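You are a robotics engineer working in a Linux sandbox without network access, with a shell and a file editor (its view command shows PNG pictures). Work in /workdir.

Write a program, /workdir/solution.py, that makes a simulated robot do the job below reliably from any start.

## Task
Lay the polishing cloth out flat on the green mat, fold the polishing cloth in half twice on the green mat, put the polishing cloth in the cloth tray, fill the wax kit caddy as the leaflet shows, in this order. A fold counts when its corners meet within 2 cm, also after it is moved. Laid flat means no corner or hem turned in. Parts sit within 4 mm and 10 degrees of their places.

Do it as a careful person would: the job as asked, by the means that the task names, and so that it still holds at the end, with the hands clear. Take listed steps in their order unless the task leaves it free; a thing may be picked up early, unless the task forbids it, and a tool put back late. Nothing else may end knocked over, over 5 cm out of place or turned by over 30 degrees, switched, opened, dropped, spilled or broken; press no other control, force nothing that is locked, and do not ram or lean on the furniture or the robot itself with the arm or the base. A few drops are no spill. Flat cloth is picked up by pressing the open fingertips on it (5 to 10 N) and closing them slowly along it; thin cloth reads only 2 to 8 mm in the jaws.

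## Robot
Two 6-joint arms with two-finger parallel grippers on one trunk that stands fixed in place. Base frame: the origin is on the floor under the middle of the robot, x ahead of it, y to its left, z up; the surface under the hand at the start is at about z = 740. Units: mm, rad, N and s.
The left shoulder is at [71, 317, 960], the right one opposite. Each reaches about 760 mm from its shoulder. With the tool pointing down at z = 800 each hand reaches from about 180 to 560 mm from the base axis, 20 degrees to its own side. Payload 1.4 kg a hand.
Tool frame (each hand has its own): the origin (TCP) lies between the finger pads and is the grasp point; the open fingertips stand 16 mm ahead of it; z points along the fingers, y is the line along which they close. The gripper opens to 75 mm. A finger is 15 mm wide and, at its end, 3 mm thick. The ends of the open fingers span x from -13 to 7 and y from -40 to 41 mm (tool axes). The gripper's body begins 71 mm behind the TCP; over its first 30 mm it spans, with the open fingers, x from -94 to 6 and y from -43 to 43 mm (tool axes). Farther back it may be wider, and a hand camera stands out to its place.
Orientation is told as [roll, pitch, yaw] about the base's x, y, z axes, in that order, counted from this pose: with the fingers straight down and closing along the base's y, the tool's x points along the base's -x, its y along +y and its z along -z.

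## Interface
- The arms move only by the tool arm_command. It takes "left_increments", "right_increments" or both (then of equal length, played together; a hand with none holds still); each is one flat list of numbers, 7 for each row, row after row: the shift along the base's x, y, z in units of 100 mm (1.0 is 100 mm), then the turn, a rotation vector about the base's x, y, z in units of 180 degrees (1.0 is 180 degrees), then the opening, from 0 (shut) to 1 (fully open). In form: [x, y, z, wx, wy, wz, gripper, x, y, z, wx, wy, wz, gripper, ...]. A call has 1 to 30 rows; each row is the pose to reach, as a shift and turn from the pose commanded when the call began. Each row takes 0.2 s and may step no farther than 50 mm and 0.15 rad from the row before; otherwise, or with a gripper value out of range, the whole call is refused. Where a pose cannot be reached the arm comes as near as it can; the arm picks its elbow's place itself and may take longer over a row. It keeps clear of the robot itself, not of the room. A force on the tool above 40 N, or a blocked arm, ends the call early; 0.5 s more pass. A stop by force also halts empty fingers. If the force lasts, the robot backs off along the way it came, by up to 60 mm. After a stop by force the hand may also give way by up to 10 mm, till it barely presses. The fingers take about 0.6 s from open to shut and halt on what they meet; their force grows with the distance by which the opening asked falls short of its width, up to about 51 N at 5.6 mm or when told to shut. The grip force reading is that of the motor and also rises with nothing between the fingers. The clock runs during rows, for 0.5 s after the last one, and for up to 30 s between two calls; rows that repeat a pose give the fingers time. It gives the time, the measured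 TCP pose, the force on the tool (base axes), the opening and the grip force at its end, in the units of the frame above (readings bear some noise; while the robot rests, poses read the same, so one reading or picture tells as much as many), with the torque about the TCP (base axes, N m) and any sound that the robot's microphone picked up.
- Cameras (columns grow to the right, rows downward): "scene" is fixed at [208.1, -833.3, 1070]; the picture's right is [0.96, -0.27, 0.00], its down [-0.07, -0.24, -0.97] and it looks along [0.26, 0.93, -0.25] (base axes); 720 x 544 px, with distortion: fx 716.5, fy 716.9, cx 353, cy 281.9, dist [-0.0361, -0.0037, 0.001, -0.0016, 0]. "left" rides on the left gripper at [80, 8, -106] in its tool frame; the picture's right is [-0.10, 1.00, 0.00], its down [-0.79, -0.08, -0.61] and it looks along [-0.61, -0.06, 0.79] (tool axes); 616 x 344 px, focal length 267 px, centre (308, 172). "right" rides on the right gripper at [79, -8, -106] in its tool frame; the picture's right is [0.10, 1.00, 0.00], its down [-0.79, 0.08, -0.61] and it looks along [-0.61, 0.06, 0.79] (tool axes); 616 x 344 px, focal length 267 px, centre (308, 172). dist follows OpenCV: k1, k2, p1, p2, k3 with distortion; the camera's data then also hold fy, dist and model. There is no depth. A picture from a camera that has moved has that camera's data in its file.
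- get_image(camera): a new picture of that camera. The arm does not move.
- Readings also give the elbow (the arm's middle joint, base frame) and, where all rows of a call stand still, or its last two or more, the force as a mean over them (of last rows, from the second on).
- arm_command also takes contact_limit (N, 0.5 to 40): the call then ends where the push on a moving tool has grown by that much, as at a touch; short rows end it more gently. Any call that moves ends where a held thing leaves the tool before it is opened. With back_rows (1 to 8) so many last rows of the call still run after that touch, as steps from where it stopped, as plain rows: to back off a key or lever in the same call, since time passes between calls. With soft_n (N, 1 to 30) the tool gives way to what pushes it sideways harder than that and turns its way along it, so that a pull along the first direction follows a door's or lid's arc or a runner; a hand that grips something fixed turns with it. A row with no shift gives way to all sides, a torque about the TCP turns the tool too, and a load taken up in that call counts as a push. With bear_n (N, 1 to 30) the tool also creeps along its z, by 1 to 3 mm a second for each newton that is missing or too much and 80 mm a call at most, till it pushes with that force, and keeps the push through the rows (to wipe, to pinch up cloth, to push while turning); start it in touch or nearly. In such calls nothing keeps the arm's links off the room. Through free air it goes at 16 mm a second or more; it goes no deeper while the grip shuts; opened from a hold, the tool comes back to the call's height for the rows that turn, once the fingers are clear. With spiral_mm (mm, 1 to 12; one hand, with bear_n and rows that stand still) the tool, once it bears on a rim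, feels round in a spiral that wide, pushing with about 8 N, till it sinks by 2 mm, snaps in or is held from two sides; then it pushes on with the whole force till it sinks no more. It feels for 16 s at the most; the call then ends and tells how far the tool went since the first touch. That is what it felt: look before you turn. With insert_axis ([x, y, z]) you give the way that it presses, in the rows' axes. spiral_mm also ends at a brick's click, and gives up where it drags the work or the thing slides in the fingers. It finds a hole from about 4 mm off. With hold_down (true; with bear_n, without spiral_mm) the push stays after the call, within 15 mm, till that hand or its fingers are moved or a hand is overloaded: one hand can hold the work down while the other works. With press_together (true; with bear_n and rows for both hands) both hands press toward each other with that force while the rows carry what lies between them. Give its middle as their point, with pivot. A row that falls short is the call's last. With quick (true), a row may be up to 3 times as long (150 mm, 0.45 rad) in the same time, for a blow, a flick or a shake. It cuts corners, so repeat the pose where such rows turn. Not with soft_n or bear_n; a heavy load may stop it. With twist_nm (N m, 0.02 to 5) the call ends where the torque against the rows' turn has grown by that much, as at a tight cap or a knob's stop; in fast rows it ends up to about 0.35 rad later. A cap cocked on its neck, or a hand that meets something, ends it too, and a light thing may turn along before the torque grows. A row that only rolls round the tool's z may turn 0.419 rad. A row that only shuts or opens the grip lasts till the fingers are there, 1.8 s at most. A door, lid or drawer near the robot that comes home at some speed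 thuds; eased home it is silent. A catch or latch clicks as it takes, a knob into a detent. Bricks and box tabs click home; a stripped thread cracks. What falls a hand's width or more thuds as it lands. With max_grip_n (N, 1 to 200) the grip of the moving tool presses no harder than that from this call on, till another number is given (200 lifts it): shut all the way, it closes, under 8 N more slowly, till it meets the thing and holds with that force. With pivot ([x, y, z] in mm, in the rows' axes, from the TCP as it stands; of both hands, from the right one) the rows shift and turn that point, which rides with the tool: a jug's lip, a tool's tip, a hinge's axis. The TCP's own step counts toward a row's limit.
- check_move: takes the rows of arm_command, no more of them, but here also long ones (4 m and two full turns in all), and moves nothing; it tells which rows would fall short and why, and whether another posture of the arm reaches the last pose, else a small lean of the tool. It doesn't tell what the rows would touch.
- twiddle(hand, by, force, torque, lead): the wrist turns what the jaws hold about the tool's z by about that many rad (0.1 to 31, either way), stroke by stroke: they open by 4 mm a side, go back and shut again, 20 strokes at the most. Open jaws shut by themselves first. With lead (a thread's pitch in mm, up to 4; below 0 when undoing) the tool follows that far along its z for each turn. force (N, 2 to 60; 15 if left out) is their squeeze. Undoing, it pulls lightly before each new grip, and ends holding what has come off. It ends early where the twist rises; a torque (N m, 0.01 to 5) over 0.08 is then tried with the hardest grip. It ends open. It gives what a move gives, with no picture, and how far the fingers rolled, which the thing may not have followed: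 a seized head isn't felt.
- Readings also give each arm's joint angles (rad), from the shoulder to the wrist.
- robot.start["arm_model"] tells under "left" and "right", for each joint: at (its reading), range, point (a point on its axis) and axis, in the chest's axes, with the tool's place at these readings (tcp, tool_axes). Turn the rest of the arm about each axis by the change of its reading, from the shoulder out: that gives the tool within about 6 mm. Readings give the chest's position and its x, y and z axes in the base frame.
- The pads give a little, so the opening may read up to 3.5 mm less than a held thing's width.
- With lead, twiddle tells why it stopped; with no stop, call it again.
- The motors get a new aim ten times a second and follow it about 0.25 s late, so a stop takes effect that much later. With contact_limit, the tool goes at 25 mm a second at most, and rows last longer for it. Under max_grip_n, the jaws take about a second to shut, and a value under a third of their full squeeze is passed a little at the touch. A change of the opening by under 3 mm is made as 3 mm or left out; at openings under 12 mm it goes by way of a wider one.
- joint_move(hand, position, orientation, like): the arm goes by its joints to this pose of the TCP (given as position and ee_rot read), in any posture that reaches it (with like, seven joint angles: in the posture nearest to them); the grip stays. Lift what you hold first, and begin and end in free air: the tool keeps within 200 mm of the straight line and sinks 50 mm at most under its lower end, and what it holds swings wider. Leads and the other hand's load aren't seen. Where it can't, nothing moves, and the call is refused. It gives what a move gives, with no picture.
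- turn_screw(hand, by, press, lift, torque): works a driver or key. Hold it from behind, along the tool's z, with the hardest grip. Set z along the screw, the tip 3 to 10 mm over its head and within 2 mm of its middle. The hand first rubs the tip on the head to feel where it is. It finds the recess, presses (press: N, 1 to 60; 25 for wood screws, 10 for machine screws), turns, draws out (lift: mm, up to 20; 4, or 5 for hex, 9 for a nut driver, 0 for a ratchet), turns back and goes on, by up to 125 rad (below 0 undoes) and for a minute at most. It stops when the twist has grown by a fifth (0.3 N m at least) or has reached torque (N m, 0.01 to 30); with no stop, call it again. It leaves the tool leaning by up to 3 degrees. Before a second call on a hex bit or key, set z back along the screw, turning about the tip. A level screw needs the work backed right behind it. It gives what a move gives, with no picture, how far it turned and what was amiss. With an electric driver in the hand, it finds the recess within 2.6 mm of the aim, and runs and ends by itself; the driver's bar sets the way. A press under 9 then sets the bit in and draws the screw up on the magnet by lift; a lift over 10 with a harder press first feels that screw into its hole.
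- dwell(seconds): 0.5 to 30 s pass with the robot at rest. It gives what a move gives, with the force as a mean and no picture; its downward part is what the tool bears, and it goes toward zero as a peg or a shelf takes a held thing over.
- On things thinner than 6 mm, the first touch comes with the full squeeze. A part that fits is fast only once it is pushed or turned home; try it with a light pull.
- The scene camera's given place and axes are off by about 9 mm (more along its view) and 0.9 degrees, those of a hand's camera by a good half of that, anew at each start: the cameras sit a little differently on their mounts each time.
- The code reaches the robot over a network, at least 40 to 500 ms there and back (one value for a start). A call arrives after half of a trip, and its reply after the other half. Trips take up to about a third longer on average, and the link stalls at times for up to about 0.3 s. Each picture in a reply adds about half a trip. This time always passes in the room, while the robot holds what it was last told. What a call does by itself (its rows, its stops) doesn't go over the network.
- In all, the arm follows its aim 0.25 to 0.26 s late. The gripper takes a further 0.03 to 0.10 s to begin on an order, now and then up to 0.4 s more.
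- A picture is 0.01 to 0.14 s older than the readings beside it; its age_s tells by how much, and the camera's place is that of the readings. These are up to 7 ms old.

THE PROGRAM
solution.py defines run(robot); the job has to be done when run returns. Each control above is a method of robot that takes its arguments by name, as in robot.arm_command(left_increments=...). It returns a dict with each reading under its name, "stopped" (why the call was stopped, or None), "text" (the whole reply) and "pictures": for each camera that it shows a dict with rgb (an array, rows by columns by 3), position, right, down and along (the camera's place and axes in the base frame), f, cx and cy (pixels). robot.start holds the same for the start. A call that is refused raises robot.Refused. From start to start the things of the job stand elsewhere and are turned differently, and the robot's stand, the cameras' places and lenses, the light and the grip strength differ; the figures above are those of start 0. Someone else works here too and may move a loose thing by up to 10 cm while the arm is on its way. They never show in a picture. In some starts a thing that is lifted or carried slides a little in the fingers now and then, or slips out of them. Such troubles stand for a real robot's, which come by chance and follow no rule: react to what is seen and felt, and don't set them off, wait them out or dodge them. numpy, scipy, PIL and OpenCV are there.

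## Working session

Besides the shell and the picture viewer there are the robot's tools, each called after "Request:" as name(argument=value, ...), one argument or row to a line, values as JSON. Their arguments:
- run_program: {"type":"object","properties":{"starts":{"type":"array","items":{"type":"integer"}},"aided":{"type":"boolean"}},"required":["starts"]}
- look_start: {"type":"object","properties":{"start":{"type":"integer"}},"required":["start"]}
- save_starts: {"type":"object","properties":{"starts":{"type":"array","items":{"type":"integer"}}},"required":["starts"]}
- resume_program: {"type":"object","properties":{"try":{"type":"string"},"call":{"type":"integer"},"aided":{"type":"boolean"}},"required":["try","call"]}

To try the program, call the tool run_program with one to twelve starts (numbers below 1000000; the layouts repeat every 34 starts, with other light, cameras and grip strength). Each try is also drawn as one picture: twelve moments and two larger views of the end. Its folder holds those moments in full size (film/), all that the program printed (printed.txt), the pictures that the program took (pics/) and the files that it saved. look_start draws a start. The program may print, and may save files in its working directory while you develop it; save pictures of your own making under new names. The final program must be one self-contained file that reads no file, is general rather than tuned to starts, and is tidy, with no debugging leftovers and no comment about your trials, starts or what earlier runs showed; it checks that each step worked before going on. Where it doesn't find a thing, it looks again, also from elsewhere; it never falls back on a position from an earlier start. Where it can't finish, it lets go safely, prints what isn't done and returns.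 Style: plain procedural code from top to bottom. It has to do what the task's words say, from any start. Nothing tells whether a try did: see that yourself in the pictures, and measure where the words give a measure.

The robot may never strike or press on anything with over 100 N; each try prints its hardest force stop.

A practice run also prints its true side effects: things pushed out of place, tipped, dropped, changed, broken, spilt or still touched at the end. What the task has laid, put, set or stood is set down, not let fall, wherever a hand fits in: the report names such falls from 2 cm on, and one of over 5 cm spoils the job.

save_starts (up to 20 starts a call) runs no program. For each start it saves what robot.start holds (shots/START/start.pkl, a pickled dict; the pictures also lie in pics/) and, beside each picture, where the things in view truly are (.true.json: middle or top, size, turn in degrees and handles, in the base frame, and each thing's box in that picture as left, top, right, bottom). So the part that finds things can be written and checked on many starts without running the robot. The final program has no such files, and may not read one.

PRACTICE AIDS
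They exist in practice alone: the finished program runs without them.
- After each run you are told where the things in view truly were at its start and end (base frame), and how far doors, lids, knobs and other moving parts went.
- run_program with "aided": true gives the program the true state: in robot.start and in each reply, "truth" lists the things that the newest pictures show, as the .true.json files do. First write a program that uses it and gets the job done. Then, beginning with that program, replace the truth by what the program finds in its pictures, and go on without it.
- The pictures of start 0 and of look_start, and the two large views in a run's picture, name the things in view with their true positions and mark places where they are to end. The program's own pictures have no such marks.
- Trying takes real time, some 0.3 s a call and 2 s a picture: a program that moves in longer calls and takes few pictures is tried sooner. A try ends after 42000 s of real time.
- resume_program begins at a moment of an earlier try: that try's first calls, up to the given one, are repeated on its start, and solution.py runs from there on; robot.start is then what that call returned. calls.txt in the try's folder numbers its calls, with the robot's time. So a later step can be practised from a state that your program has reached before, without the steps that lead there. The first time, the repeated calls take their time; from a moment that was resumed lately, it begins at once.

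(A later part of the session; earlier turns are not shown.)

```bash
cd /workdir && cat src/p5_cloth.py
```

```text
# ---------------------------------------------------------------- pinching and laying the cloth

def pinch_options(hand, points, closing, changes, later=(), opening=RIDGE_OPENING, alone=False):
    """Ways to gather a ridge round a point, with the jaws closing along a bearing or changed from it; the best first.

    later lists where the hand is to go with the cloth and by how much it is to turn it till then.
    """
    index, flip, tilt = combinations(np.arange(len(changes)), [0, np.pi], np.arange(-40, 43, 4) * DEG)
    change, point = changes[index], np.broadcast_to(points, (len(changes), 2))[index]
    yaw = closing + change + flip - np.pi / 2
    axes = tool_turn(yaw, tilt)
    places = at_height(point, MAT_Z + 2.5) - apply(axes, np.c_[5.5 * np.clip(tilt * 20, -1, 1), 0 * tilt, 0 * tilt + TIP_AHEAD])
    q = np.array([motor_angles(hand, places + rise * UP, axes) for rise in (0, 45)])
    cost = 0.7 * np.abs(tilt) + np.abs(change) * (opening > 0) + 0.15 * np.abs(q[0, :, 5])
    for xy, turning in later:
        cost += 1.5 / len(later) * np.maximum(np.abs(wrapped(yaw + turning - bearing(xy - SHOULDER[hand][:2]))) - 1.75, 0)
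    usable = np.nonzero((slack(q).min(0) > 0.01) & (slack(q[0] + yielding(hand, q[0], -PINCH_PUSH * UP)) > -0.02))[0]
    gap = np.zeros(0)
    if len(usable):
        gap = clearance(hand, q[:, usable], opening + 8, ("arm",)).min(0)
        if OTHER[hand] in state["holding"] and not alone:
            gap = np.minimum(gap, arms_gap(hand, q[:, usable], state["goal"][OTHER[hand]]).min(0))
    cost[usable] += np.maximum(25 - gap, 0) / 25
    return [{"cost": cost[k], "point": point[k], "place": places[k], "axes": axes[k], "opening": opening, "yaw": yaw[k], "tilt": tilt[k],
             "change": change[k],  #DEV
             "q": q[0, k], "fingers": point[k] + np.outer([-opening / 2, opening / 2], heading(closing + change[k]))}
            for k in sorted(usable[gap > 6], key=lambda k: cost[k])]


def leeway(degrees):
    return np.arange(-degrees, degrees + 1, 7.5) * DEG


def best_pair(options, count=40):
    """The best pinches for both hands that leave a gap between the arms, and their cost; or None."""
    left, right = (options[hand][:count] for hand in HANDS)
    if not left or not right:
        return None
    gap = arms_gap("left", np.array([plan["q"] for plan in left])[:, None], np.array([plan["q"] for plan in right]))
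    cost = np.add.outer([plan["cost"] for plan in left], [plan["cost"] for plan in right]) + np.maximum(25 - gap, 0) / 25
    i, j = np.unravel_index(np.argmin(np.where(gap > 3, cost, np.inf)), cost.shape)
    return {"cost": cost[i, j], "plans": {"left": left[i], "right": right[j]}} if gap[i, j] > 3 else None


def hover(hand, plan):
    return travel(hand, motor_angles(hand, plan["place"] + 40 * UP, plan["axes"]), plan["opening"])


def rows_over(hand, place, axes):
    """Rows to just above a place; fingertips that press first rise straight up, so as not to drag the cloth."""
    start, first = state["goal"][hand], np.zeros((0, 6))
    if state["push"][hand].any():
        position, held = goal_pose(hand)
        first = motor_angles(hand, position + np.outer([0, 7, 13], UP), held)
        start = first[-1]
    return np.vstack([first, line_rows(hand, start, place + 12 * UP, axes, 16)])


def press(plans, push, within=9.0):
    """Set the fingertips down on the cloth, and once more if they come to stand too far from their places."""
    for hand in sorted(plans, key=lambda name: name != near_hand()):
        plan = state["holding"][hand] = plans[hand]
        if length(goal_pose(hand)[0] - plan["place"]) > 45 and not hover(hand, plan):
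            return False
    aims = {hand: plan["place"] for hand, plan in plans.items()}
    for _ in range(2):
        for _ in range(2):
            play({hand: rows_over(hand, aim, plans[hand]["axes"]) for hand, aim in aims.items()})
            astray = [hand for hand in aims if length(tool_pose(hand)[0] - goal_pose(hand)[0]) > 8]
            if not astray:
                break
            log("ASTRAY", astray)  #DEV
            for hand in astray:
                command_afresh(hand)
        settle(aims, 1.5, 2)
        play({hand: motor_angles(hand, *straight(goal_pose(hand), (aim, plans[hand]["axes"]), 2)) for hand, aim in aims.items()},
             rest=2, push=push * np.array([0, 0.2, 0.6, 1]))
        misses = {hand: at_height(tool_pose(hand)[0] - plans[hand]["place"], 0) for hand in aims}
        aims = {hand: aims[hand] - 0.6 * miss for hand, miss in misses.items() if length(miss) > within}
        if not aims:
            break
    for hand in plans:  #DEV
        look(hand)["tag"] = "pinch"  #DEV
    return True


def gather(plans, push):
    """Close the pressing fingers slowly along the cloth, with a plan's shift if it has one. Gives the hands' last poses."""
    poses = {hand: (goal_pose(hand)[0] + plan.get("shift", 0), plan["axes"]) for hand, plan in plans.items()}
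    for _ in range(3):
        counts = {hand: max(int(jaw_width(hand) / 3.9), 1) for hand in plans}
        if play({hand: motor_angles(hand, *straight(goal_pose(hand), poses[hand], count)) for hand, count in counts.items()},
                {hand: np.linspace(jaw_width(hand), 0, count + 1)[1:] for hand, count in counts.items()},
                rest=3, push=push * (1 + 0.05 * (-1) ** np.arange(max(counts.values()) + 3))):
            break
    return poses


def pinch(plans, lift=25.0, within=9.0, push=PINCH_PUSH):
    return press(plans, push, within) and pick_up(plans, lift, push)


def pick_up(plans, lift, push=PINCH_PUSH):
    """Gather a ridge between the pressing fingers and lift it a little. Tells whether every hand holds cloth."""
    play({hand: motor_angles(hand, place + np.outer([0, 0.4, 1], lift * UP), axes) for hand, (place, axes) in gather(plans, push).items()})
    for hand in list(plans) * state.get("detail", 0):  #DEV
        look(hand)["tag"] = "lifted"  #DEV
    log("PINCHED", [(hand, jaw_width(hand), int(plan["change"] / DEG), int(plan["yaw"] / DEG), int(plan["tilt"] / DEG)) for hand, plan in plans.items()])  #DEV
    return holds()


def slide_pressing(shifts, push, opening=None):
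    """Slide the pressing fingertips along the mat, making up for what friction holds them back; they may open meanwhile."""
    poses = {hand: goal_pose(hand) for hand in shifts}
    aims = {hand: poses[hand][0] + at_height(shift, 0) for hand, shift in shifts.items()}
    ends, count = dict(aims), 7 if opening else int(max(length(shift) for shift in shifts.values()) / 9) + 2
    grips = opening and {hand: np.linspace(0, opening, count + 1)[1:] for hand in shifts}
    for _ in range(2):
        rows = {hand: motor_angles(hand, *straight(goal_pose(hand), (aim, poses[hand][1]), count)) for hand, aim in aims.items()}
        if min(slack(q).min() for q in rows.values()) < 0 or not play(rows, grips, 0, push, {hand: 0.4 * unit(shift) for hand, shift in shifts.items()}):
            break
        short = {hand: (end - tool_pose(hand)[0])[:2] for hand, end in ends.items()}
        aims, count = {hand: aim + at_height(np.clip(short[hand], -10, 10), 0) for hand, aim in aims.items()}, 2
        if opening or max(map(length, short.values())) < 4:
            break
    for hand in shifts:  #DEV
        look(hand)["tag"] = "slid"  #DEV


def ease_off():
    play({hand: read_angles(hand) for hand in state["holding"]}, rest=1, push=0.3 * BRUSH_PUSH)


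def holds():
    return all(jaw_width(hand) > 0.6 for hand in state["holding"])


def let_go(hands=HANDS, opening=40.0, ignore=()):
    """Open those of the hands that hold the cloth and draw them up."""
    hands = [hand for hand in hands if hand in state["holding"]]
    if not hands:
        return
    if any(state["grip"][hand] < opening for hand in hands):
        play({}, {hand: opening * np.array([0.3, 0.6, 1]) for hand in hands})
    for hand in hands * state.get("detail", 0):  #DEV
        look(hand)["tag"] = "opened"  #DEV
    carry({hand: [goal_pose(hand)[0] + 75 * UP] for hand in hands}, 20, ignore=ignore)
    for hand in hands:
        del state["holding"][hand]


def mat_way(angle):
    return heading(errors_of("mat")[2] + angle)


def laying_stops(ends, axes, way, hang, drag, finish=((45, 30), (9, 26), (0, 5))):
    """The hands' points for laying a hanging cloth down along a way, shifted along it where reach demands.

    The lower hem touches down while gliding, so that it trails and does not roll under.
    """
    stops, shifts = [], []
    for behind, height in ((hang + drag, hang + 35), (hang + drag, hang + 10), (hang + drag / 2, hang - 13),
                           (hang / 2 + drag / 2, hang / 2 + 10), *finish):
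        points = {hand: at_height(end - behind * way, MAT_Z + TIP_AHEAD + height) for hand, end in ends.items()}
        beyond = np.maximum(to_local("mat", np.array(list(points.values()))).max(0) - MAT_HALF - 5, 0)
        points = {hand: point - turn(2, errors_of("mat")[2]) @ at_height(beyond, 0) for hand, point in points.items()}
        shifts.append(within_reach(points, axes, way) or 0.0)
        stops.append({hand: point + shifts[-1] * at_height(way, 0) for hand, point in points.items()})
    log("shifts", shifts)  #DEV
    return stops


def lift_and_lay(stops, axes):
    """Lift the pinched cloth till it hangs free and lay it down through the stops. Tells whether it is still held."""
    top = stops[0]
    rise = {hand: at_height(0.6 * goal_pose(hand)[0] + 0.4 * top[hand], 0.3 * goal_pose(hand)[0][2] + 0.7 * top[hand][2]) for hand in top}
    carry({hand: [rise[hand], top[hand]] for hand in top}, 30, axes)
    state.get("detail", 0) and cloth_truth("hanging")  #DEV
    laid = carry({hand: [stop[hand] for stop in stops[1:]] for hand in top}, 22, axes)
    cloth_truth("held")  #DEV
    for hand in list(top) * state.get("detail", 0):  #DEV
        look(hand)["tag"] = "held"  #DEV
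    return laid and holds()


def brush(points, shifts):
    """Press the shut fingers of both hands on points of the cloth and slide them. Tells whether that was in reach."""
    options = {}
    for hand in HANDS:
        plans = pinch_options(hand, points[hand], 0.0, leeway(90)[::2], opening=0.0)
        if not plans:
            return False
        beyond = at_height(shifts[hand] + 5 * unit(shifts[hand]), 0)
        ends = motor_angles(hand, np.array([plan["place"] for plan in plans]) + beyond, np.array([plan["axes"] for plan in plans]))
        gaps = clearance(hand, ends, 8.0, ("arm",))
        options[hand] = sorted((dict(plan, cost=plan["cost"] + 2 * abs(plan["tilt"]) + max(25 - gap, 0) / 25) for plan, end, gap in zip(plans, ends, gaps)
                                if slack(end) > 0.01 and gap > 10 and abs(plan["tilt"]) < 30 * DEG), key=lambda plan: plan["cost"])
    pair = best_pair(options)
    if pair is None:
        return False
    log("ACT brush", [to_local("mat", point) for point in points.values()], shifts, [(int(plan["yaw"] / DEG), int(plan["tilt"] / DEG)) for plan in pair["plans"].values()])  #DEV
    if press(pair["plans"], BRUSH_PUSH, 5.0):
        slide_pressing(shifts, BRUSH_PUSH)
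        ease_off()
    let_go(opening=0.0)
    return True


# ---------------------------------------------------------------- spreading the cloth

def flaw(tip):
    """How unlike a true corner of the cloth a tip looks."""
    return max(0, tip["angle"] - 95 * DEG) / (12 * DEG) + max(0, 85 * DEG - tip["angle"]) / (30 * DEG) + min(tip["crooked"], 5) / 4


def later_turns(course, toward):
    return [(xy, facing - toward[name]) for name, (xy, facing) in course.items()]


def tail_options(hand, tip, course, deeper):
    """Ridges that lead into a gathered tip of the cloth.

    course tells, for each coming lay, where the hand is to go and to which bearing the cloth is to stretch from it.
    """
    toward = {"tail": bearing(-tip["out"])}
    return [dict(plan, toward=toward) for plan in pinch_options(hand, tip["xy"] - (TIP_INSET + deeper) * tip["out"],
                                                                toward["tail"] + np.pi / 2, leeway(90), later_turns(course, toward))]


def corner_options(hand, tip, guide, course, deeper):
    """Ridges along the long hem, which leaves the corner more nearly along guide, with both fingertips just inside."""
    hem, edge = tip["sides"][np.argsort(-tip["sides"] @ guide)]
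    inward = unit([edge - (edge @ hem) * hem, hem - (edge @ hem) * edge])
    closing, changes = bearing(inward[0]), leeway(90)
    toward = {"hem": bearing(hem), "diagonal": bearing(2 * hem + edge)}
    depths = (FLAP + deeper, EDGE + deeper) + RIDGE_OPENING / 2 * np.abs(heading(closing + changes) @ inward.T)
    plans = pinch_options(hand, tip["xy"] + depths @ np.linalg.inv(inward).T, closing, changes, later_turns(course, toward))
    return [dict(plan, toward=toward, lost=np.max((plan["fingers"] - tip["xy"]) @ np.array([hem, edge]).T, 0)) for plan in plans]


def take_tip(hand, tips, options):
    """Pinch the first of the tips that is in reach; after a miss look again and go further inside. Tells whether that worked."""
    for deeper in (0.0, 5.0, 10.0):
        for tip in tips:
            plans = options(tip, deeper)
            if plans:
                break
        else:
            return False
        log("ACT take", hand, to_local("mat", tip["xy"]))  #DEV
        if pinch({hand: plans[0]}):
            return True
        let_go([hand])
        if not holds():
            return False
        tips = sorted(survey(hand, tip["xy"], 90, 300)[1], key=lambda other: 15 * flaw(other) + length(other["xy"] - tip["xy"]))
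    return False


def course_of(name, middle, way, span):
    """For each hand its end of a span that lies across a way, and the bearing from there to the other hand."""
    line = across(way) * np.sign(way @ mat_way(0))
    return {hand: {name: (middle + sign * span / 2 * line, bearing(-sign * line))} for hand, sign in zip(HANDS, (1, -1))}


def lay(courses, way, hang, drag, **finish):
    """Hang the cloth from the hands, turn it as their courses tell, and lay it down along a way."""
    ends, axes = {}, {}
    for hand, course in courses.items():
        grip = state["holding"][hand]
        (ends[hand], turning), = later_turns(course, grip["toward"])
        axes[hand] = tool_turn(grip["yaw"] + turning)
    log("LAY", [to_local("mat", end) for end in ends.values()])  #DEV
    return lift_and_lay(laying_stops(ends, axes, way, hang, drag, **finish), axes)


def near_x(least):
    """The mat's x nearest to the robot at which a hand can still pinch."""
    return max(least, 265 - errors_of("mat")[0])


def triangle_place(depth):
    """Where the middle of the fold is to lie, and the way to lay it, so that both hands reach peaks that deep behind it."""
    y = errors_of("mat")[1]
    way = mat_way(np.sign(y) * np.interp(abs(y), (50, 250), (0, 25 * DEG)))
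    return from_local("mat", (near_x(-135), -np.sign(y) * np.interp(abs(y), (50, 250), (0, 85)))) + depth * way, way


def draw_out(outline, tips):
    """Drag the cloth by one tip after the other, till it hangs by a corner and trails the opposite one; take that too.

    Gives the length between the two hands, or None.
    """
    near = near_hand()
    far, side = OTHER[near], 1 if near == "left" else -1
    tail = from_local("mat", (near_x(-115), -side * np.interp(side * errors_of("mat")[1], (0, 150), (135, 165))))
    way = unit(from_local("mat", (110, side * 195)) - tail)
    end = tail + 425 * way
    course = {"tail": (end, bearing(-way))}
    tips = sorted(tips, key=lambda tip: 40 * flaw(tip) - length(tip["xy"] - outline.mean(0)))
    for least in (420, 385, 385, 385):
        park(far)
        if not (take_tip(near, tips, lambda tip, deeper: tail_options(near, tip, course, deeper)) and lay({near: course}, way, 425, 45)):
            return None
        held = tool_pose(near)[0][:2]
        tips = sorted(survey(far, tail + 60 * way, 150, 320)[1], key=lambda tip: 10 * flaw(tip) - length(tip["xy"] - held))
        log("TAIL", [int(length(tip["xy"] - held)) for tip in tips])  #DEV
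        if tips and length(tips[0]["xy"] - held) > least:
            later = course_of("tail", *triangle_place(230), 410)[far]
            taken = take_tip(far, tips[:1], lambda tip, deeper: tail_options(far, tip, later, deeper))
            return min(length(state["holding"][far]["point"] - held) + 20, DIAGONAL - 2 * TIP_INSET + 6) if taken else None
        let_go()
    return None


def peaks_among(tips, middle, way):
    """The tips that can be the free corners of a cloth folded along a diagonal, the best first."""
    peaks = [tip for tip in tips if (middle - tip["xy"]) @ way > 85 and abs((tip["xy"] - middle) @ across(way)) < 170]
    return sorted(peaks, key=lambda tip: 20 * flaw(tip) + (tip["xy"] - middle) @ way)


def take_peaks(middle, way, courses):
    """Take both free corners of the folded triangle, the upper one first. Gives the hand that has that one, or None."""
    spot = middle - 200 * way
    park(OTHER[near_hand()])
    outline, tips, views = survey(near_hand(), spot, 160, 300)
    peaks = sorted(peaks_among(tips, middle, way)[:2], key=lambda tip: -tip["xy"] @ across(way))
    guides = {"left": -across(way), "right": across(way)}
    if len(peaks) == 2:
        traces = [hem_trace(views, outline, tip, guides[hand]) for hand, tip in zip(HANDS, peaks)]
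        log("TRACES", np.array(traces) * 1000)  #DEV
        upper = "right" if traces[1] > max(1.2 * traces[0], 0.08) else "left"
        peaks = [peaks[HANDS.index(upper)]]
    elif peaks:
        upper = "left" if (peaks[0]["xy"] - middle) @ across(way) > 0 else "right"
    else:
        return None
    lower = OTHER[upper]
    park(lower)
    if not take_tip(upper, peaks, lambda tip, deeper: corner_options(upper, tip, guides[upper], {"diagonal": courses[upper]["diagonal"]}, deeper)):
        return None
    grip = state["holding"][upper]
    depth = (middle - grip["point"]) @ way
    over = [at_height(grip["point"] + share * depth * way - aside * guides[upper], MAT_Z + rise * depth)
            for share, rise, aside in ((0.25, 0.62, 0), (0.7, 0.97, 8), (1.25, 1.0, 15))]
    carry({upper: over}, 25, {upper: tool_turn(grip["yaw"] + 0.5 * wrapped(courses[upper]["diagonal"][1] - grip["toward"]["diagonal"]))})
    peaks = peaks_among(survey(lower, spot + 25 * way - 42 * guides[lower], 135, 300)[1], middle, way)
    return upper if take_tip(lower, peaks, lambda tip, deeper: corner_options(lower, tip, guides[lower], courses[lower], deeper)) else None


def nearest_hem():
    """The mat's x nearest to the robot at which the flat cloth may begin."""
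    return max(225 - errors_of("mat")[0], 3 - MAT_HALF[0])


def hem_courses(span=LONG - 20):
    x = np.clip(nearest_hem(), -155, -130) + 79
    return course_of("hem", from_local("mat", (x, np.clip(-errors_of("mat")[1] / 10, -12, 12))), -mat_way(0), span)


def lay_by_hem():
    """Lay the cloth toward the robot by the ends of a long hem, of which a flap hangs beyond the fingers.

    The hands back up as they come down, so that the flap falls outward. Then the fingers press and open,
    which undoes the ridge, and draw the hem and the cloth taut.
    """
    span, way = LONG + 4 - sum(grip["lost"][0] for grip in state["holding"].values()), -mat_way(0)
    state["detail"] = 1  #DEV
    if not lay(hem_courses(span), way, SHORT - 61, 70, finish=((0, 42), (4, 26), (26, 3))):
        return False
    poses = {hand: goal_pose(hand) for hand in HANDS}
    tips = {hand: place[2] + TIP_AHEAD * axes[2, 2] - MAT_Z - 2.5 for hand, (place, axes) in poses.items()}
    play({hand: motor_angles(hand, place - tips[hand] * UP, axes) for hand, (place, axes) in poses.items()}, rest=2, push=BRUSH_PUSH * np.array([0.2, 0.6, 1]))
    outward = {"left": -across(way), "right": across(way)}
    slide_pressing({hand: 22 * way + 2 * outward[hand] for hand in HANDS}, BRUSH_PUSH, 44.0)
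    slide_pressing({hand: 48 * way + 12 * outward[hand] for hand in HANDS}, BRUSH_PUSH)
    ease_off()
    return True


def open_up(outline, tips):
    """Find the corners of a crumpled cloth, and lay it down by a long hem. Tells whether that worked.

    Dragged by a corner the cloth trails the opposite one. Laid by these two it shows the other two as peaks,
    and laid by those it shows the first two again, now unfolded; one of each pair makes a long hem.
    """
    span = draw_out(outline, tips)
    middle, way = triangle_place(230)
    if not (span and lay(course_of("tail", middle, way, span), way, 225, 70)):
        return False
    middle = (tool_pose("left")[0] + tool_pose("right")[0])[:2] / 2
    let_go()
    second = triangle_place(215)
    courses = {hand: {**course_of("diagonal", *second, 375)[hand], **hem_courses()[hand]} for hand in HANDS}
    free = take_peaks(middle, way, courses)
    if not free:
        return False
    span = 4 + length((LONG, SHORT) - sum(grip["lost"] for grip in state["holding"].values()))
    if not lay(course_of("diagonal", *second, span), way, 215, 70):
        return False
    middle = (tool_pose("left")[0] + tool_pose("right")[0])[:2] / 2
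    guide = across(way) * (1 if free == "right" else -1)
    let_go([free])
    spot = middle - 214 * way - 90 * guide
    peaks = [tip for tip in peaks_among(survey(free, spot + 30 * way, 130, 300)[1], middle, way) if (tip["xy"] - middle) @ guide < 0]
    return take_tip(free, peaks, lambda tip, deeper: corner_options(free, tip, guide, hem_courses()[free], deeper)) and lay_by_hem()


def corners_of(outline):
    """The outline's outermost points: near left, near right, far right and far left."""
    corners = fit_rectangle(outline)
    ahead = frame_of(outline)[1]
    return np.array([outline[np.argmax(outline @ (x * ahead + y * across(ahead)))] for x, y in ((-1, 1), (-1, -1), (1, -1), (1, 1))])


def lies_flat(outline):
    corners = corners_of(outline)
    sides, diagonals = length(np.roll(corners, -1, 0) - corners), length(corners[:2] - corners[2:])
    log("CORNERS", to_local("mat", corners).round().astype(int).tolist(), "sides", sides.round(), diagonals.round(), "area %.3f" % (area_of(outline) / (LONG * SHORT)))  #DEV
    return (np.all(sides > (LONG - 16, SHORT - 13, LONG - 16, SHORT - 13)) and diagonals.min() > DIAGONAL - 19
            and area_of(outline) > 0.955 * LONG * SHORT and np.all(np.abs(to_local("mat", corners)) < MAT_HALF + 5))


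def depth_of(outline):
    """The least depth of a nearly flat cloth from its near to its far hem."""
    middle, ahead = frame_of(outline)
    return min(length(border(outline, point, ahead) - border(outline, point, -ahead)) for point in middle + np.outer([-130, 0, 130], across(ahead)))


def pull_taut(outline):
    """Slide the near corners outward till the cloth is taut and on the mat; where there is no room for that, the far ones.

    Tells whether that was in reach.
    """
    corners, ahead = corners_of(outline), frame_of(outline)[1]
    local = to_local("mat", corners)
    missing = SHORT - np.minimum((corners[[3, 2]] - corners[:2]) @ ahead, depth_of(outline) + 8)
    room = local[:2, 0] - nearest_hem()
    aside = np.clip(0, -MAT_HALF[1] + 6 - local[:, 1].min(), MAT_HALF[1] - 6 - local[:, 1].max())
    if np.min(room - missing) > -4:
        way, ends, shifts = -1, corners[:2], np.minimum(missing + max(local[2:, 0].max() - MAT_HALF[0] + 8, 14), room + 3)
    else:
        way, ends, shifts = 1, corners[[3, 2]], np.full(2, np.max(missing - room) + 8)
    spread = np.clip((LONG - length(ends[0] - ends[1])) / 2 + 6, 0, 20)
    return brush({hand: point_inside(outline, corner - 11 * way * ahead - 20 * sign * across(ahead), 10) for hand, corner, sign in zip(HANDS, ends, (1, -1))},
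                 {hand: way * shift * ahead + (aside + sign * spread) * across(ahead) for hand, shift, sign in zip(HANDS, shifts, (1, -1))})
```

```bash
cd /workdir && cat src/p6_fold.py
```

```text
# ---------------------------------------------------------------- folding and stowing the cloth

def frame_of(outline, near=None):
    """The middle of a nearly oblong outline, and its axis that lies nearest to a way or to the mat's x."""
    corners = fit_rectangle(outline)
    sides = unit(np.roll(corners, -1, 0) - corners)
    return corners.mean(0), sides[np.argmax(sides @ (mat_way(0) if near is None else near))]


def border(outline, point, way):
    """Where a ray from a point inside leaves the outline."""
    along, aside = (outline - point) @ way, np.abs((outline - point) @ across(way))
    return point + way * np.mean(along[np.argsort(aside + 1000 * (along < 0))[:10]])


def edge_shift(hand, point, inward, aside=np.arange(-44, 45, 4)):
    """How far inward from a point the hand's own camera sees the cloth begin."""
    view, steps = look(hand), np.arange(-30, 30, 0.5)
    view["tag"] = "edge"  #DEV
    points = at_height(point + steps[:, None] * inward + aside[:, None, None] * across(inward), MAT_Z + 1)
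    colours, seen = sample(view["soft"], np.clip(project(view, points), -9, 9999)), sees(view, points)
    rows, first = np.arange(len(points)), np.argmax(seen & (colours[..., 0] > 1.3 * colours[..., 1]), 1)
    shifts = steps[first[(first > 5) & seen[rows, first - 5]]]
    log("EDGE", hand, shifts)  #DEV
    return np.median(shifts) if len(shifts) > 2 else 0.0


def press_at_edge(hand, plan, edge, inward, bite):
    """Press with the fingertips that far inside an edge, guided by the hand's camera. Gives the plan as corrected, or None."""
    corner = plan["axes"].T @ (at_height(plan["point"], MAT_Z + 2.5) - plan["place"])
    plan = shifted(plan, edge + bite * inward - plan["point"])
    miss = 0.0
    if not state["push"][hand].any():
        if not hover(hand, plan):
            return None
        miss = -edge_shift(hand, edge, inward)
    for share in (1.0, 0.8, 0.7):
        plan = shifted(plan, -share * miss * inward)
        if not press({hand: plan}, PINCH_PUSH, 99):
            return None
        place, axes = tool_pose(hand)
        miss = ((place + axes @ corner)[:2] - edge) @ inward - edge_shift(hand, edge, inward) - bite
        log("BITE", hand, miss + bite, "aside", ((place + axes @ corner)[:2] - edge) @ across(inward))  #DEV
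        if abs(miss) < 1 + bite / 4:
            break
    return plan


def shifted(plan, shift):
    return dict(plan, place=plan["place"] + at_height(shift, 0), point=plan["point"] + shift)


def crosswise_pair(hem, crease, drag):
    """Pinches at both ends of a folded strip's short middle line, after one hand has dragged it by the hem; or None.

    That hand pinches as upright as it can, and then leans outward to make room for the other.
    """
    inward, pairs = unit(crease - hem), []
    closing = bearing(inward) + np.pi / 2
    for outer in HANDS:
        firsts = sorted(pinch_options(outer, hem + 4 * inward, closing, np.zeros(1), opening=WIDE_RIDGE), key=lambda plan: -abs(plan["axes"][:2, 2] @ inward - state["lean"]))
        firsts = {round(plan["yaw"], 3): plan for plan in firsts}
        dragged = [dict(plan, first=firsts[round(plan["yaw"], 3)], cost=plan["cost"] + abs(firsts[round(plan["yaw"], 3)]["tilt"]))
                   for plan in pinch_options(outer, hem + (state["deeper"] - drag) * inward, closing, np.zeros(1), opening=20.0) if round(plan["yaw"], 3) in firsts]
        pair = dragged and best_pair({outer: dragged, OTHER[outer]: pinch_options(OTHER[outer], crease - (drag + 12) * inward, closing, leeway(7.5), opening=70.0, alone=True)}, 200)
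        if pair:
            pairs.append(dict(pair, outer=outer))
    return min(pairs, key=lambda pair: pair["cost"], default=None)


def forward(way):
    """A way or its opposite, whichever leads away from the robot."""
    return way * np.sign(way[0])


def strip_place():
    """The middle of the once folded cloth, and the way across it, at which both hands can best work on it."""
    best = (np.inf, None, None)
    for degrees, sign, x in itertools.product((52, 128, 40, 140, 64, 116, 26, 154), (-1, 1), (0, 20, -20, 40)):
        way = mat_way(sign * degrees * DEG)
        room = MAT_HALF + 3 - np.abs(way) * SHORT / 4 - np.abs(across(way)) * LONG / 2
        for y in np.linspace(-room[1], room[1], 1 + int(room[1] // 16)):
            middle, cost = from_local("mat", (x, y)), max(abs(x) - room[0], 0) / 30
            laying = {hand: pinch_options(hand, middle + (SHORT / 4 - 15) * way + side * (LONG / 2 - 16) * across(forward(way)), bearing(way), leeway(15))
                      for hand, side in zip(HANDS, (1, -1)) if cost + 1 < best[0]}
            if not (laying and all(laying.values())):
                continue
            shifts = [within_reach({hand: at_height(plans[0]["point"] - behind * way, MAT_Z + height) for hand, plans in laying.items()},
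                                   {hand: plans[0]["axes"] for hand, plans in laying.items()}, way, most)
                      for behind, height, most in ((235, 170, 60), (120, 90, 20), (65, 46, 20))]
            if None in shifts:
                continue
            cost += 0.4 * sum(plans[0]["cost"] for plans in laying.values()) + np.abs(shifts).sum() / 60
            pair = cost + 0.8 < best[0] and crosswise_pair(middle - SHORT / 4 * way, middle + SHORT / 4 * way, state["drag"])
            if pair and cost + pair["cost"] < best[0]:
                best = (cost + pair["cost"], middle, way)
    if best[1] is None:
        raise GiveUp("there is no place to fold the cloth")
    log("ACT strip", best[0])  #DEV
    return best[1:]


def topple(way):
    """Open the hands and stroke their ridges over, so that the crease lies flat."""
    hands = list(state["holding"])
    rows = {hand: motor_angles(hand, goal_pose(hand)[0] + at_height(np.outer([4, 8, 12, 22, 32], way), [0, 1, 2, 4, 7]), goal_pose(hand)[1]) for hand in hands}
    if min(min(slack(q).min(), clearance(hand, q, 30.0, ("arm",)).min()) for hand, q in rows.items()) > 0:
        play(rows, {hand: np.array([8.0, 16, 24]) for hand in hands})


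def fold_lengthwise(outline, place, way):
    """Pinch both ends of the long middle line, so that the halves hang side by side, and lay them down at a place."""
    middle, ahead = frame_of(outline)
    turning, options, ends = wrapped(bearing(forward(way)) - bearing(ahead)), {}, {}
    for hand, sign in zip(HANDS, (1, -1)):
        inside = middle + sign * (LONG / 2 - 28) * across(ahead)
        point = (border(outline, inside, ahead) + border(outline, inside, -ahead)) / 2
        point = border(outline, point, sign * across(ahead)) - sign * 16 * across(ahead)
        ends[hand] = place + (SHORT / 4 - 20) * way + sign * (LONG / 2 - 14) * across(forward(way))
        options[hand] = pinch_options(hand, point, bearing(ahead), leeway(15), [(ends[hand], turning)], 46.0)
    pair = best_pair(options)
    if pair is None:
        return False
    axes = {hand: tool_turn(plan["yaw"] + turning) for hand, plan in pair["plans"].items()}
    log("ACT fold", pair["cost"], to_local("mat", place), bearing(way) / DEG)  #DEV
    held = pinch(pair["plans"], within=2.2) and lift_and_lay(laying_stops(ends, axes, way, SHORT / 2 - 22, 115, ((67, 30), (9, 26), (0, 5))), axes)
    if held:
        topple(way)
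    let_go(opening=24.0)
    return held


def second_lay(plans, inward, span, holder):
    """Where and which way the hands can best lay down the twice folded cloth: their last places and axes, and the way."""
    best = (np.inf,)
    for degrees, x, y in itertools.product(np.arange(-165, 181, 15), (0, -35, 35, -70, 70), (0, -35, 35, -70, 70, 105)):
        way = mat_way(degrees * DEG)
        end = from_local("mat", (x, y)) + 85 * way
        line = across(way) * np.sign(across(way) @ inward)
        turning = wrapped(bearing(line) - bearing(inward))
        corners = end + np.array([[20, 75], [20, -75], [-160, 75], [-160, -75], [-230, 60], [-230, -60]]) @ [way, line]
        cost = 0.3 * abs(turning) + 0.5 * wrapped((degrees + 90) * DEG) ** 2 + length((x, y)) / 300
        if np.any(np.abs(to_local("mat", corners)) > MAT_HALF - np.array([3, 3, 3, 3, -10, -10])[:, None]) or cost > best[0]:
            continue
        ends = {holder: end + span / 2 * line, OTHER[holder]: end - span / 2 * line}
        axes, q = {hand: tool_turn(plan["yaw"] + turning, plan["tilt"]) for hand, plan in plans.items()}, {}
        for hand in HANDS:
            points = at_height(ends[hand] - np.outer([-5, 120, 245], way), MAT_Z + TIP_AHEAD + np.array([5, 89, 175]))
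            options, costs = tilted_postures(hand, points, leaning(hand, points, axes[hand]))
            q[hand], cost = options[np.arange(3), np.argmin(costs, 1)], cost + costs.min(1) @ (1, 0.3, 0.3)
        cost += np.nan_to_num(np.maximum(22 - arms_gap("left", q["left"], q["right"]), 0)) @ (1, 0.5, 0.5) / 50
        if cost < best[0]:
            best = (cost, ends, axes, way)
    if len(best) == 1:
        raise GiveUp("there is no place to lay down the folded cloth")
    log("ACT lay2", best[0], to_local("mat", sum(best[1].values()) / 2), bearing(best[3]) / DEG)  #DEV
    return best[1:]


def strip_frame(outline, way):
    """The middles of a folded strip's hems and of its crease, and the way from those to this."""
    middle, inward = frame_of(outline, way)
    middle = (border(outline, middle - 40 * inward, across(inward)) + border(outline, middle - 40 * inward, -across(inward))) / 2
    return border(outline, middle, -inward), border(outline, middle, inward), inward


def smooth_corners(outline, way):
    """Stroke outward over both ends of the strip's hems, which presses kinks out of the corners."""
    hem, _, inward = strip_frame(outline, way)
    outward = {hand: sign * across(forward(inward)) for hand, sign in zip(HANDS, (1, -1))}
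    ends = {hand: border(outline, hem + 25 * inward, out) for hand, out in outward.items()}
    return brush({hand: border(outline, ends[hand] - 26 * out, -inward) + 8 * inward for hand, out in outward.items()}, {hand: 34 * out for hand, out in outward.items()})


def close_round(hand, plan, height):
    """Lower the open jaws round a standing ridge, clear of the flat cloth beside it, and shut them."""
    state["holding"][hand] = plan
    slide(hand, plan["place"] + height * UP, plan["axes"], 12)
    settle([hand])
    look(hand)["tag"] = "around"  #DEV
    return pick_up({hand: plan}, 2.0, 0.0)


def ridge_end(hand, edge, inward):
    """The top of the arch that a standing ridge makes in an edge of the cloth, as a hand sees it from outside."""
    edge = edge + edge_shift(hand, edge, inward, np.r_[-75:-44:5, 45:76:5]) * inward
    view = look(hand)
    view["tag"] = "arch"  #DEV
    aside, heights = np.arange(-20, 20.1, 0.5), np.arange(3, 70, 0.5)
    points = at_height(edge + np.tile(aside[:, None, None], (1, len(heights), 1)) * across(inward), MAT_Z + heights)
    red, green, _ = np.moveaxis(sample(view["soft"], np.clip(project(view, points), -9, 9999)), -1, 0)
    cloth = (red > 1.25 * green) & (red > 35)
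    arch = np.where(cloth.any(1), np.argmax(cloth, 1), 0)
    top = np.nonzero(arch >= arch.max() - 8)[0]
    log("ACT arch", aside[top].mean(), heights[arch.max()])  #DEV
    return at_height(edge + aside[top].mean() * across(inward), MAT_Z + heights[arch.max()])


def fold_crosswise(outline, way):
    """Raise a ridge along the strip's short middle line, hang the strip by both its ends, and lay it down sideways.

    A pinch takes one layer only, so the upper hem is pushed back first; it then rides on the lower one's ridge.
    """
    hem, crease, inward = strip_frame(outline, way)
    pair = crosswise_pair(hem, crease, state["drag"])
    if pair is None:
        return False
    plans, outer, holder = pair["plans"], pair["outer"], OTHER[pair["outer"]]
    log("ACT fold2", outer, pair["cost"], [(hand[0], int(plan["change"] / DEG), int(plan["yaw"] / DEG), int(plan["tilt"] / DEG), "camera in %.1f lean in %.1f" % (plan["axes"][:2, 0] @ inward, -plan["axes"][:2, 2] @ inward)) for hand, plan in [*pair["plans"].items(), ("first", plans[outer]["first"])]])  #DEV
    park(holder)
    plan = press_at_edge(outer, plans[outer]["first"], hem, inward, 15.0)
    if not plan:
        return False
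    hem = plan["point"] - 15 * inward
    slide_pressing({outer: state["back"] * inward}, BRUSH_PUSH)
    ease_off()
    plan = press_at_edge(outer, plan, hem, inward, state["bite"])
    if not (plan and pick_up({outer: plan}, 4.0)):
        return False
    cloth_truth("hem")  #DEV
    plan = shifted(dict(plans[outer], opening=state["narrow"]), plan["point"] + (state["deeper"] - state["bite"]) * inward - plans[outer]["point"])
    play({}, {outer: np.array([10.0, 20, plan["opening"]])})
    slide(outer, goal_pose(outer)[0] + 24 * UP, step=12)
    slide(outer, plan["place"] + 28 * UP - 12 * at_height(plan["axes"][:2, 2], 0), plan["axes"], 14)
    if not close_round(outer, plan, state["regrip height"]):
        return False
    cloth_truth("again")  #DEV
    carry({outer: [plan["place"] + at_height(-state["drag"] * inward, state["rise"])]}, 5)
    cloth_truth("dragged")  #DEV
    look(outer)["tag"] = "dragged"  #DEV
    crease = plan["point"] + (SHORT / 2 - state["deeper"] - state["drag"]) * inward
    plan = shifted(dict(plans[holder], opening=50.0), crease - 12 * inward - plans[holder]["point"])
    if not hover(holder, plan):
        return False
    apex = ridge_end(holder, crease, -inward)
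    if not close_round(holder, shifted(plan, apex[:2] - crease), max(apex[2] - MAT_Z - 14, 6)):
        return False
    cloth_truth("rim")  #DEV
    span = length((goal_pose("left")[0] - goal_pose("right")[0])[:2]) + state["stretch"]
    log("ACT span", span)  #DEV
    ends, axes, way = second_lay(plans, inward, span, holder)
    state["fold way"], state["hem side"] = way, ends[outer] - ends[holder]
    held = lift_and_lay(laying_stops(ends, axes, way, LONG / 2 - 22, 90, state["finish"]), axes)
    state["ridge"] = sum(goal_pose(hand)[0] + TIP_AHEAD * goal_pose(hand)[1][:, 2] for hand in HANDS)[:2] / 2
    let_go(opening=state["release"])
    return held


def draw_even(hand="right"):
    """Take the packet by its standing crease, lean that forward and draw it a little, so that all layers reach equally far."""
    way = state["fold way"]
    park(OTHER[hand])
    best = (np.inf,)
    for plan in pinch_options(hand, state["ridge"], bearing(way), leeway(0), (), 44.0):
        for degrees in (50, 45, 40, 35, 30, 20):
            axes = spun(degrees * DEG * np.cross(UP, at_height(way, 0))) @ plan["axes"]
            end = at_height(state["ridge"] + 28 * way, MAT_Z + 11) - TIP_AHEAD * axes[:, 2]
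            q = motor_angles(hand, end - np.outer([0, 55], axes[:, 2]), axes)
            if slack(q).min() > 0.01 and clearance(hand, q, 30.0, ("arm",)).min() > 1:
                best = min(best, (plan["cost"] - 3 * degrees * DEG, plan, end, axes), key=lambda option: option[0])
                break
    _, plan, end, axes = best
    log("ACT even", plan["tilt"] / DEG, axes[:, 2])
    if not (hover(hand, plan) and close_round(hand, plan, state["stow height"])):
        return False
    cloth_truth("taken")  #DEV
    slide(hand, end, axes, 4)
    look(hand)["tag"] = "drawn"  #DEV
    cloth_truth("drawn")  #DEV
    play({}, {hand: np.array([8.0, 16, 22])})
    look(hand)["tag"] = "opened"  #DEV
    slide(hand, end - 55 * axes[:, 2] + 4 * UP, axes, 12)
    look(hand)["tag"] = "clear"  #DEV
    cloth_truth("clear")  #DEV
    state["leaning"] = dict(plan, place=end, axes=axes)
    return True


def smooth_top(outline, way, toward):
    """Stroke the packet's top layer toward its free corner."""
    middle, ahead = frame_of(outline, way)
    out = unit(-ahead + across(ahead) * np.sign(across(ahead) @ toward))
    corner = outline[np.argmax(outline @ out)]
    for hand in sorted(HANDS, key=lambda hand: length(corner - SHOULDER[hand][:2])):
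        plans = pinch_options(hand, corner - 50 * out, 0.0, leeway(90)[::2], opening=0.0)
        if plans and press({hand: plans[0]}, 4.0):
            slide_pressing({hand: state["smooth"] * out}, 4.0)
            ease_off()
            return True
    return False


def towed(start, way, centre):
    """Points for a hand that tows the folded cloth from a start to lie round a centre, and the bearing of the cloth at each."""
    end = centre + 75 * unit(centre - start)
    for _ in range(4):
        share = np.linspace(0, 1, 41)[1:, None]
        points = (1 - share) ** 2 * start + 2 * share * (1 - share) * (start + 45 * way) + share ** 2 * end
        tail, ways = start - 120 * way, []
        for point in points:
            ways.append(unit(point - tail))
            tail = point - 120 * ways[-1]
        end = centre + 82 * ways[-1]
    return points, bearing(np.array(ways))


def stow(hand="right"):
    """Take the folded cloth by its last crease and tow it over the rim into the tray, so that its layers stay together."""
    centre, ahead, plan = state["fixtures"]["tray"][0][:2], state["fold way"], state["leaning"]
    slide(hand, plan["place"] + 3 * UP, plan["axes"], 10, grip=30.0)
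    settle([hand])
    look(hand)["tag"] = "around"  #DEV
    if not pick_up({hand: plan}, 4.0, 0.0):
        return False
    cloth_truth("taken")  #DEV
    points, bearings = towed(plan["place"][:2], ahead, centre)
    turning = wrapped(bearings[-1] - bearing(ahead))
    run = np.r_[0, np.cumsum(length(np.diff(points, axis=0)))]
    rises = np.minimum(np.minimum(20 + 1.3 * run, state["stow lift"]), 9 + 1.1 * (run[-1] - run))
    points = at_height(points, MAT_Z + TIP_AHEAD + rises)
    axes = {hand: turn(2, turning) @ plan["axes"]}
    carry({hand: points[:22]}, 14, {hand: turn(2, wrapped(bearings[21] - bearing(ahead))) @ plan["axes"]}, ("tray",))
    cloth_truth("lifted")  #DEV
    look(hand)["tag"] = "lifted"  #DEV
    held = carry({hand: points[22:]}, 14, axes, ("tray",)) and holds()
    cloth_truth("held")  #DEV
    look(hand)["tag"] = "held"  #DEV
    let_go(opening=22.0, ignore=("tray",))
    return held
```

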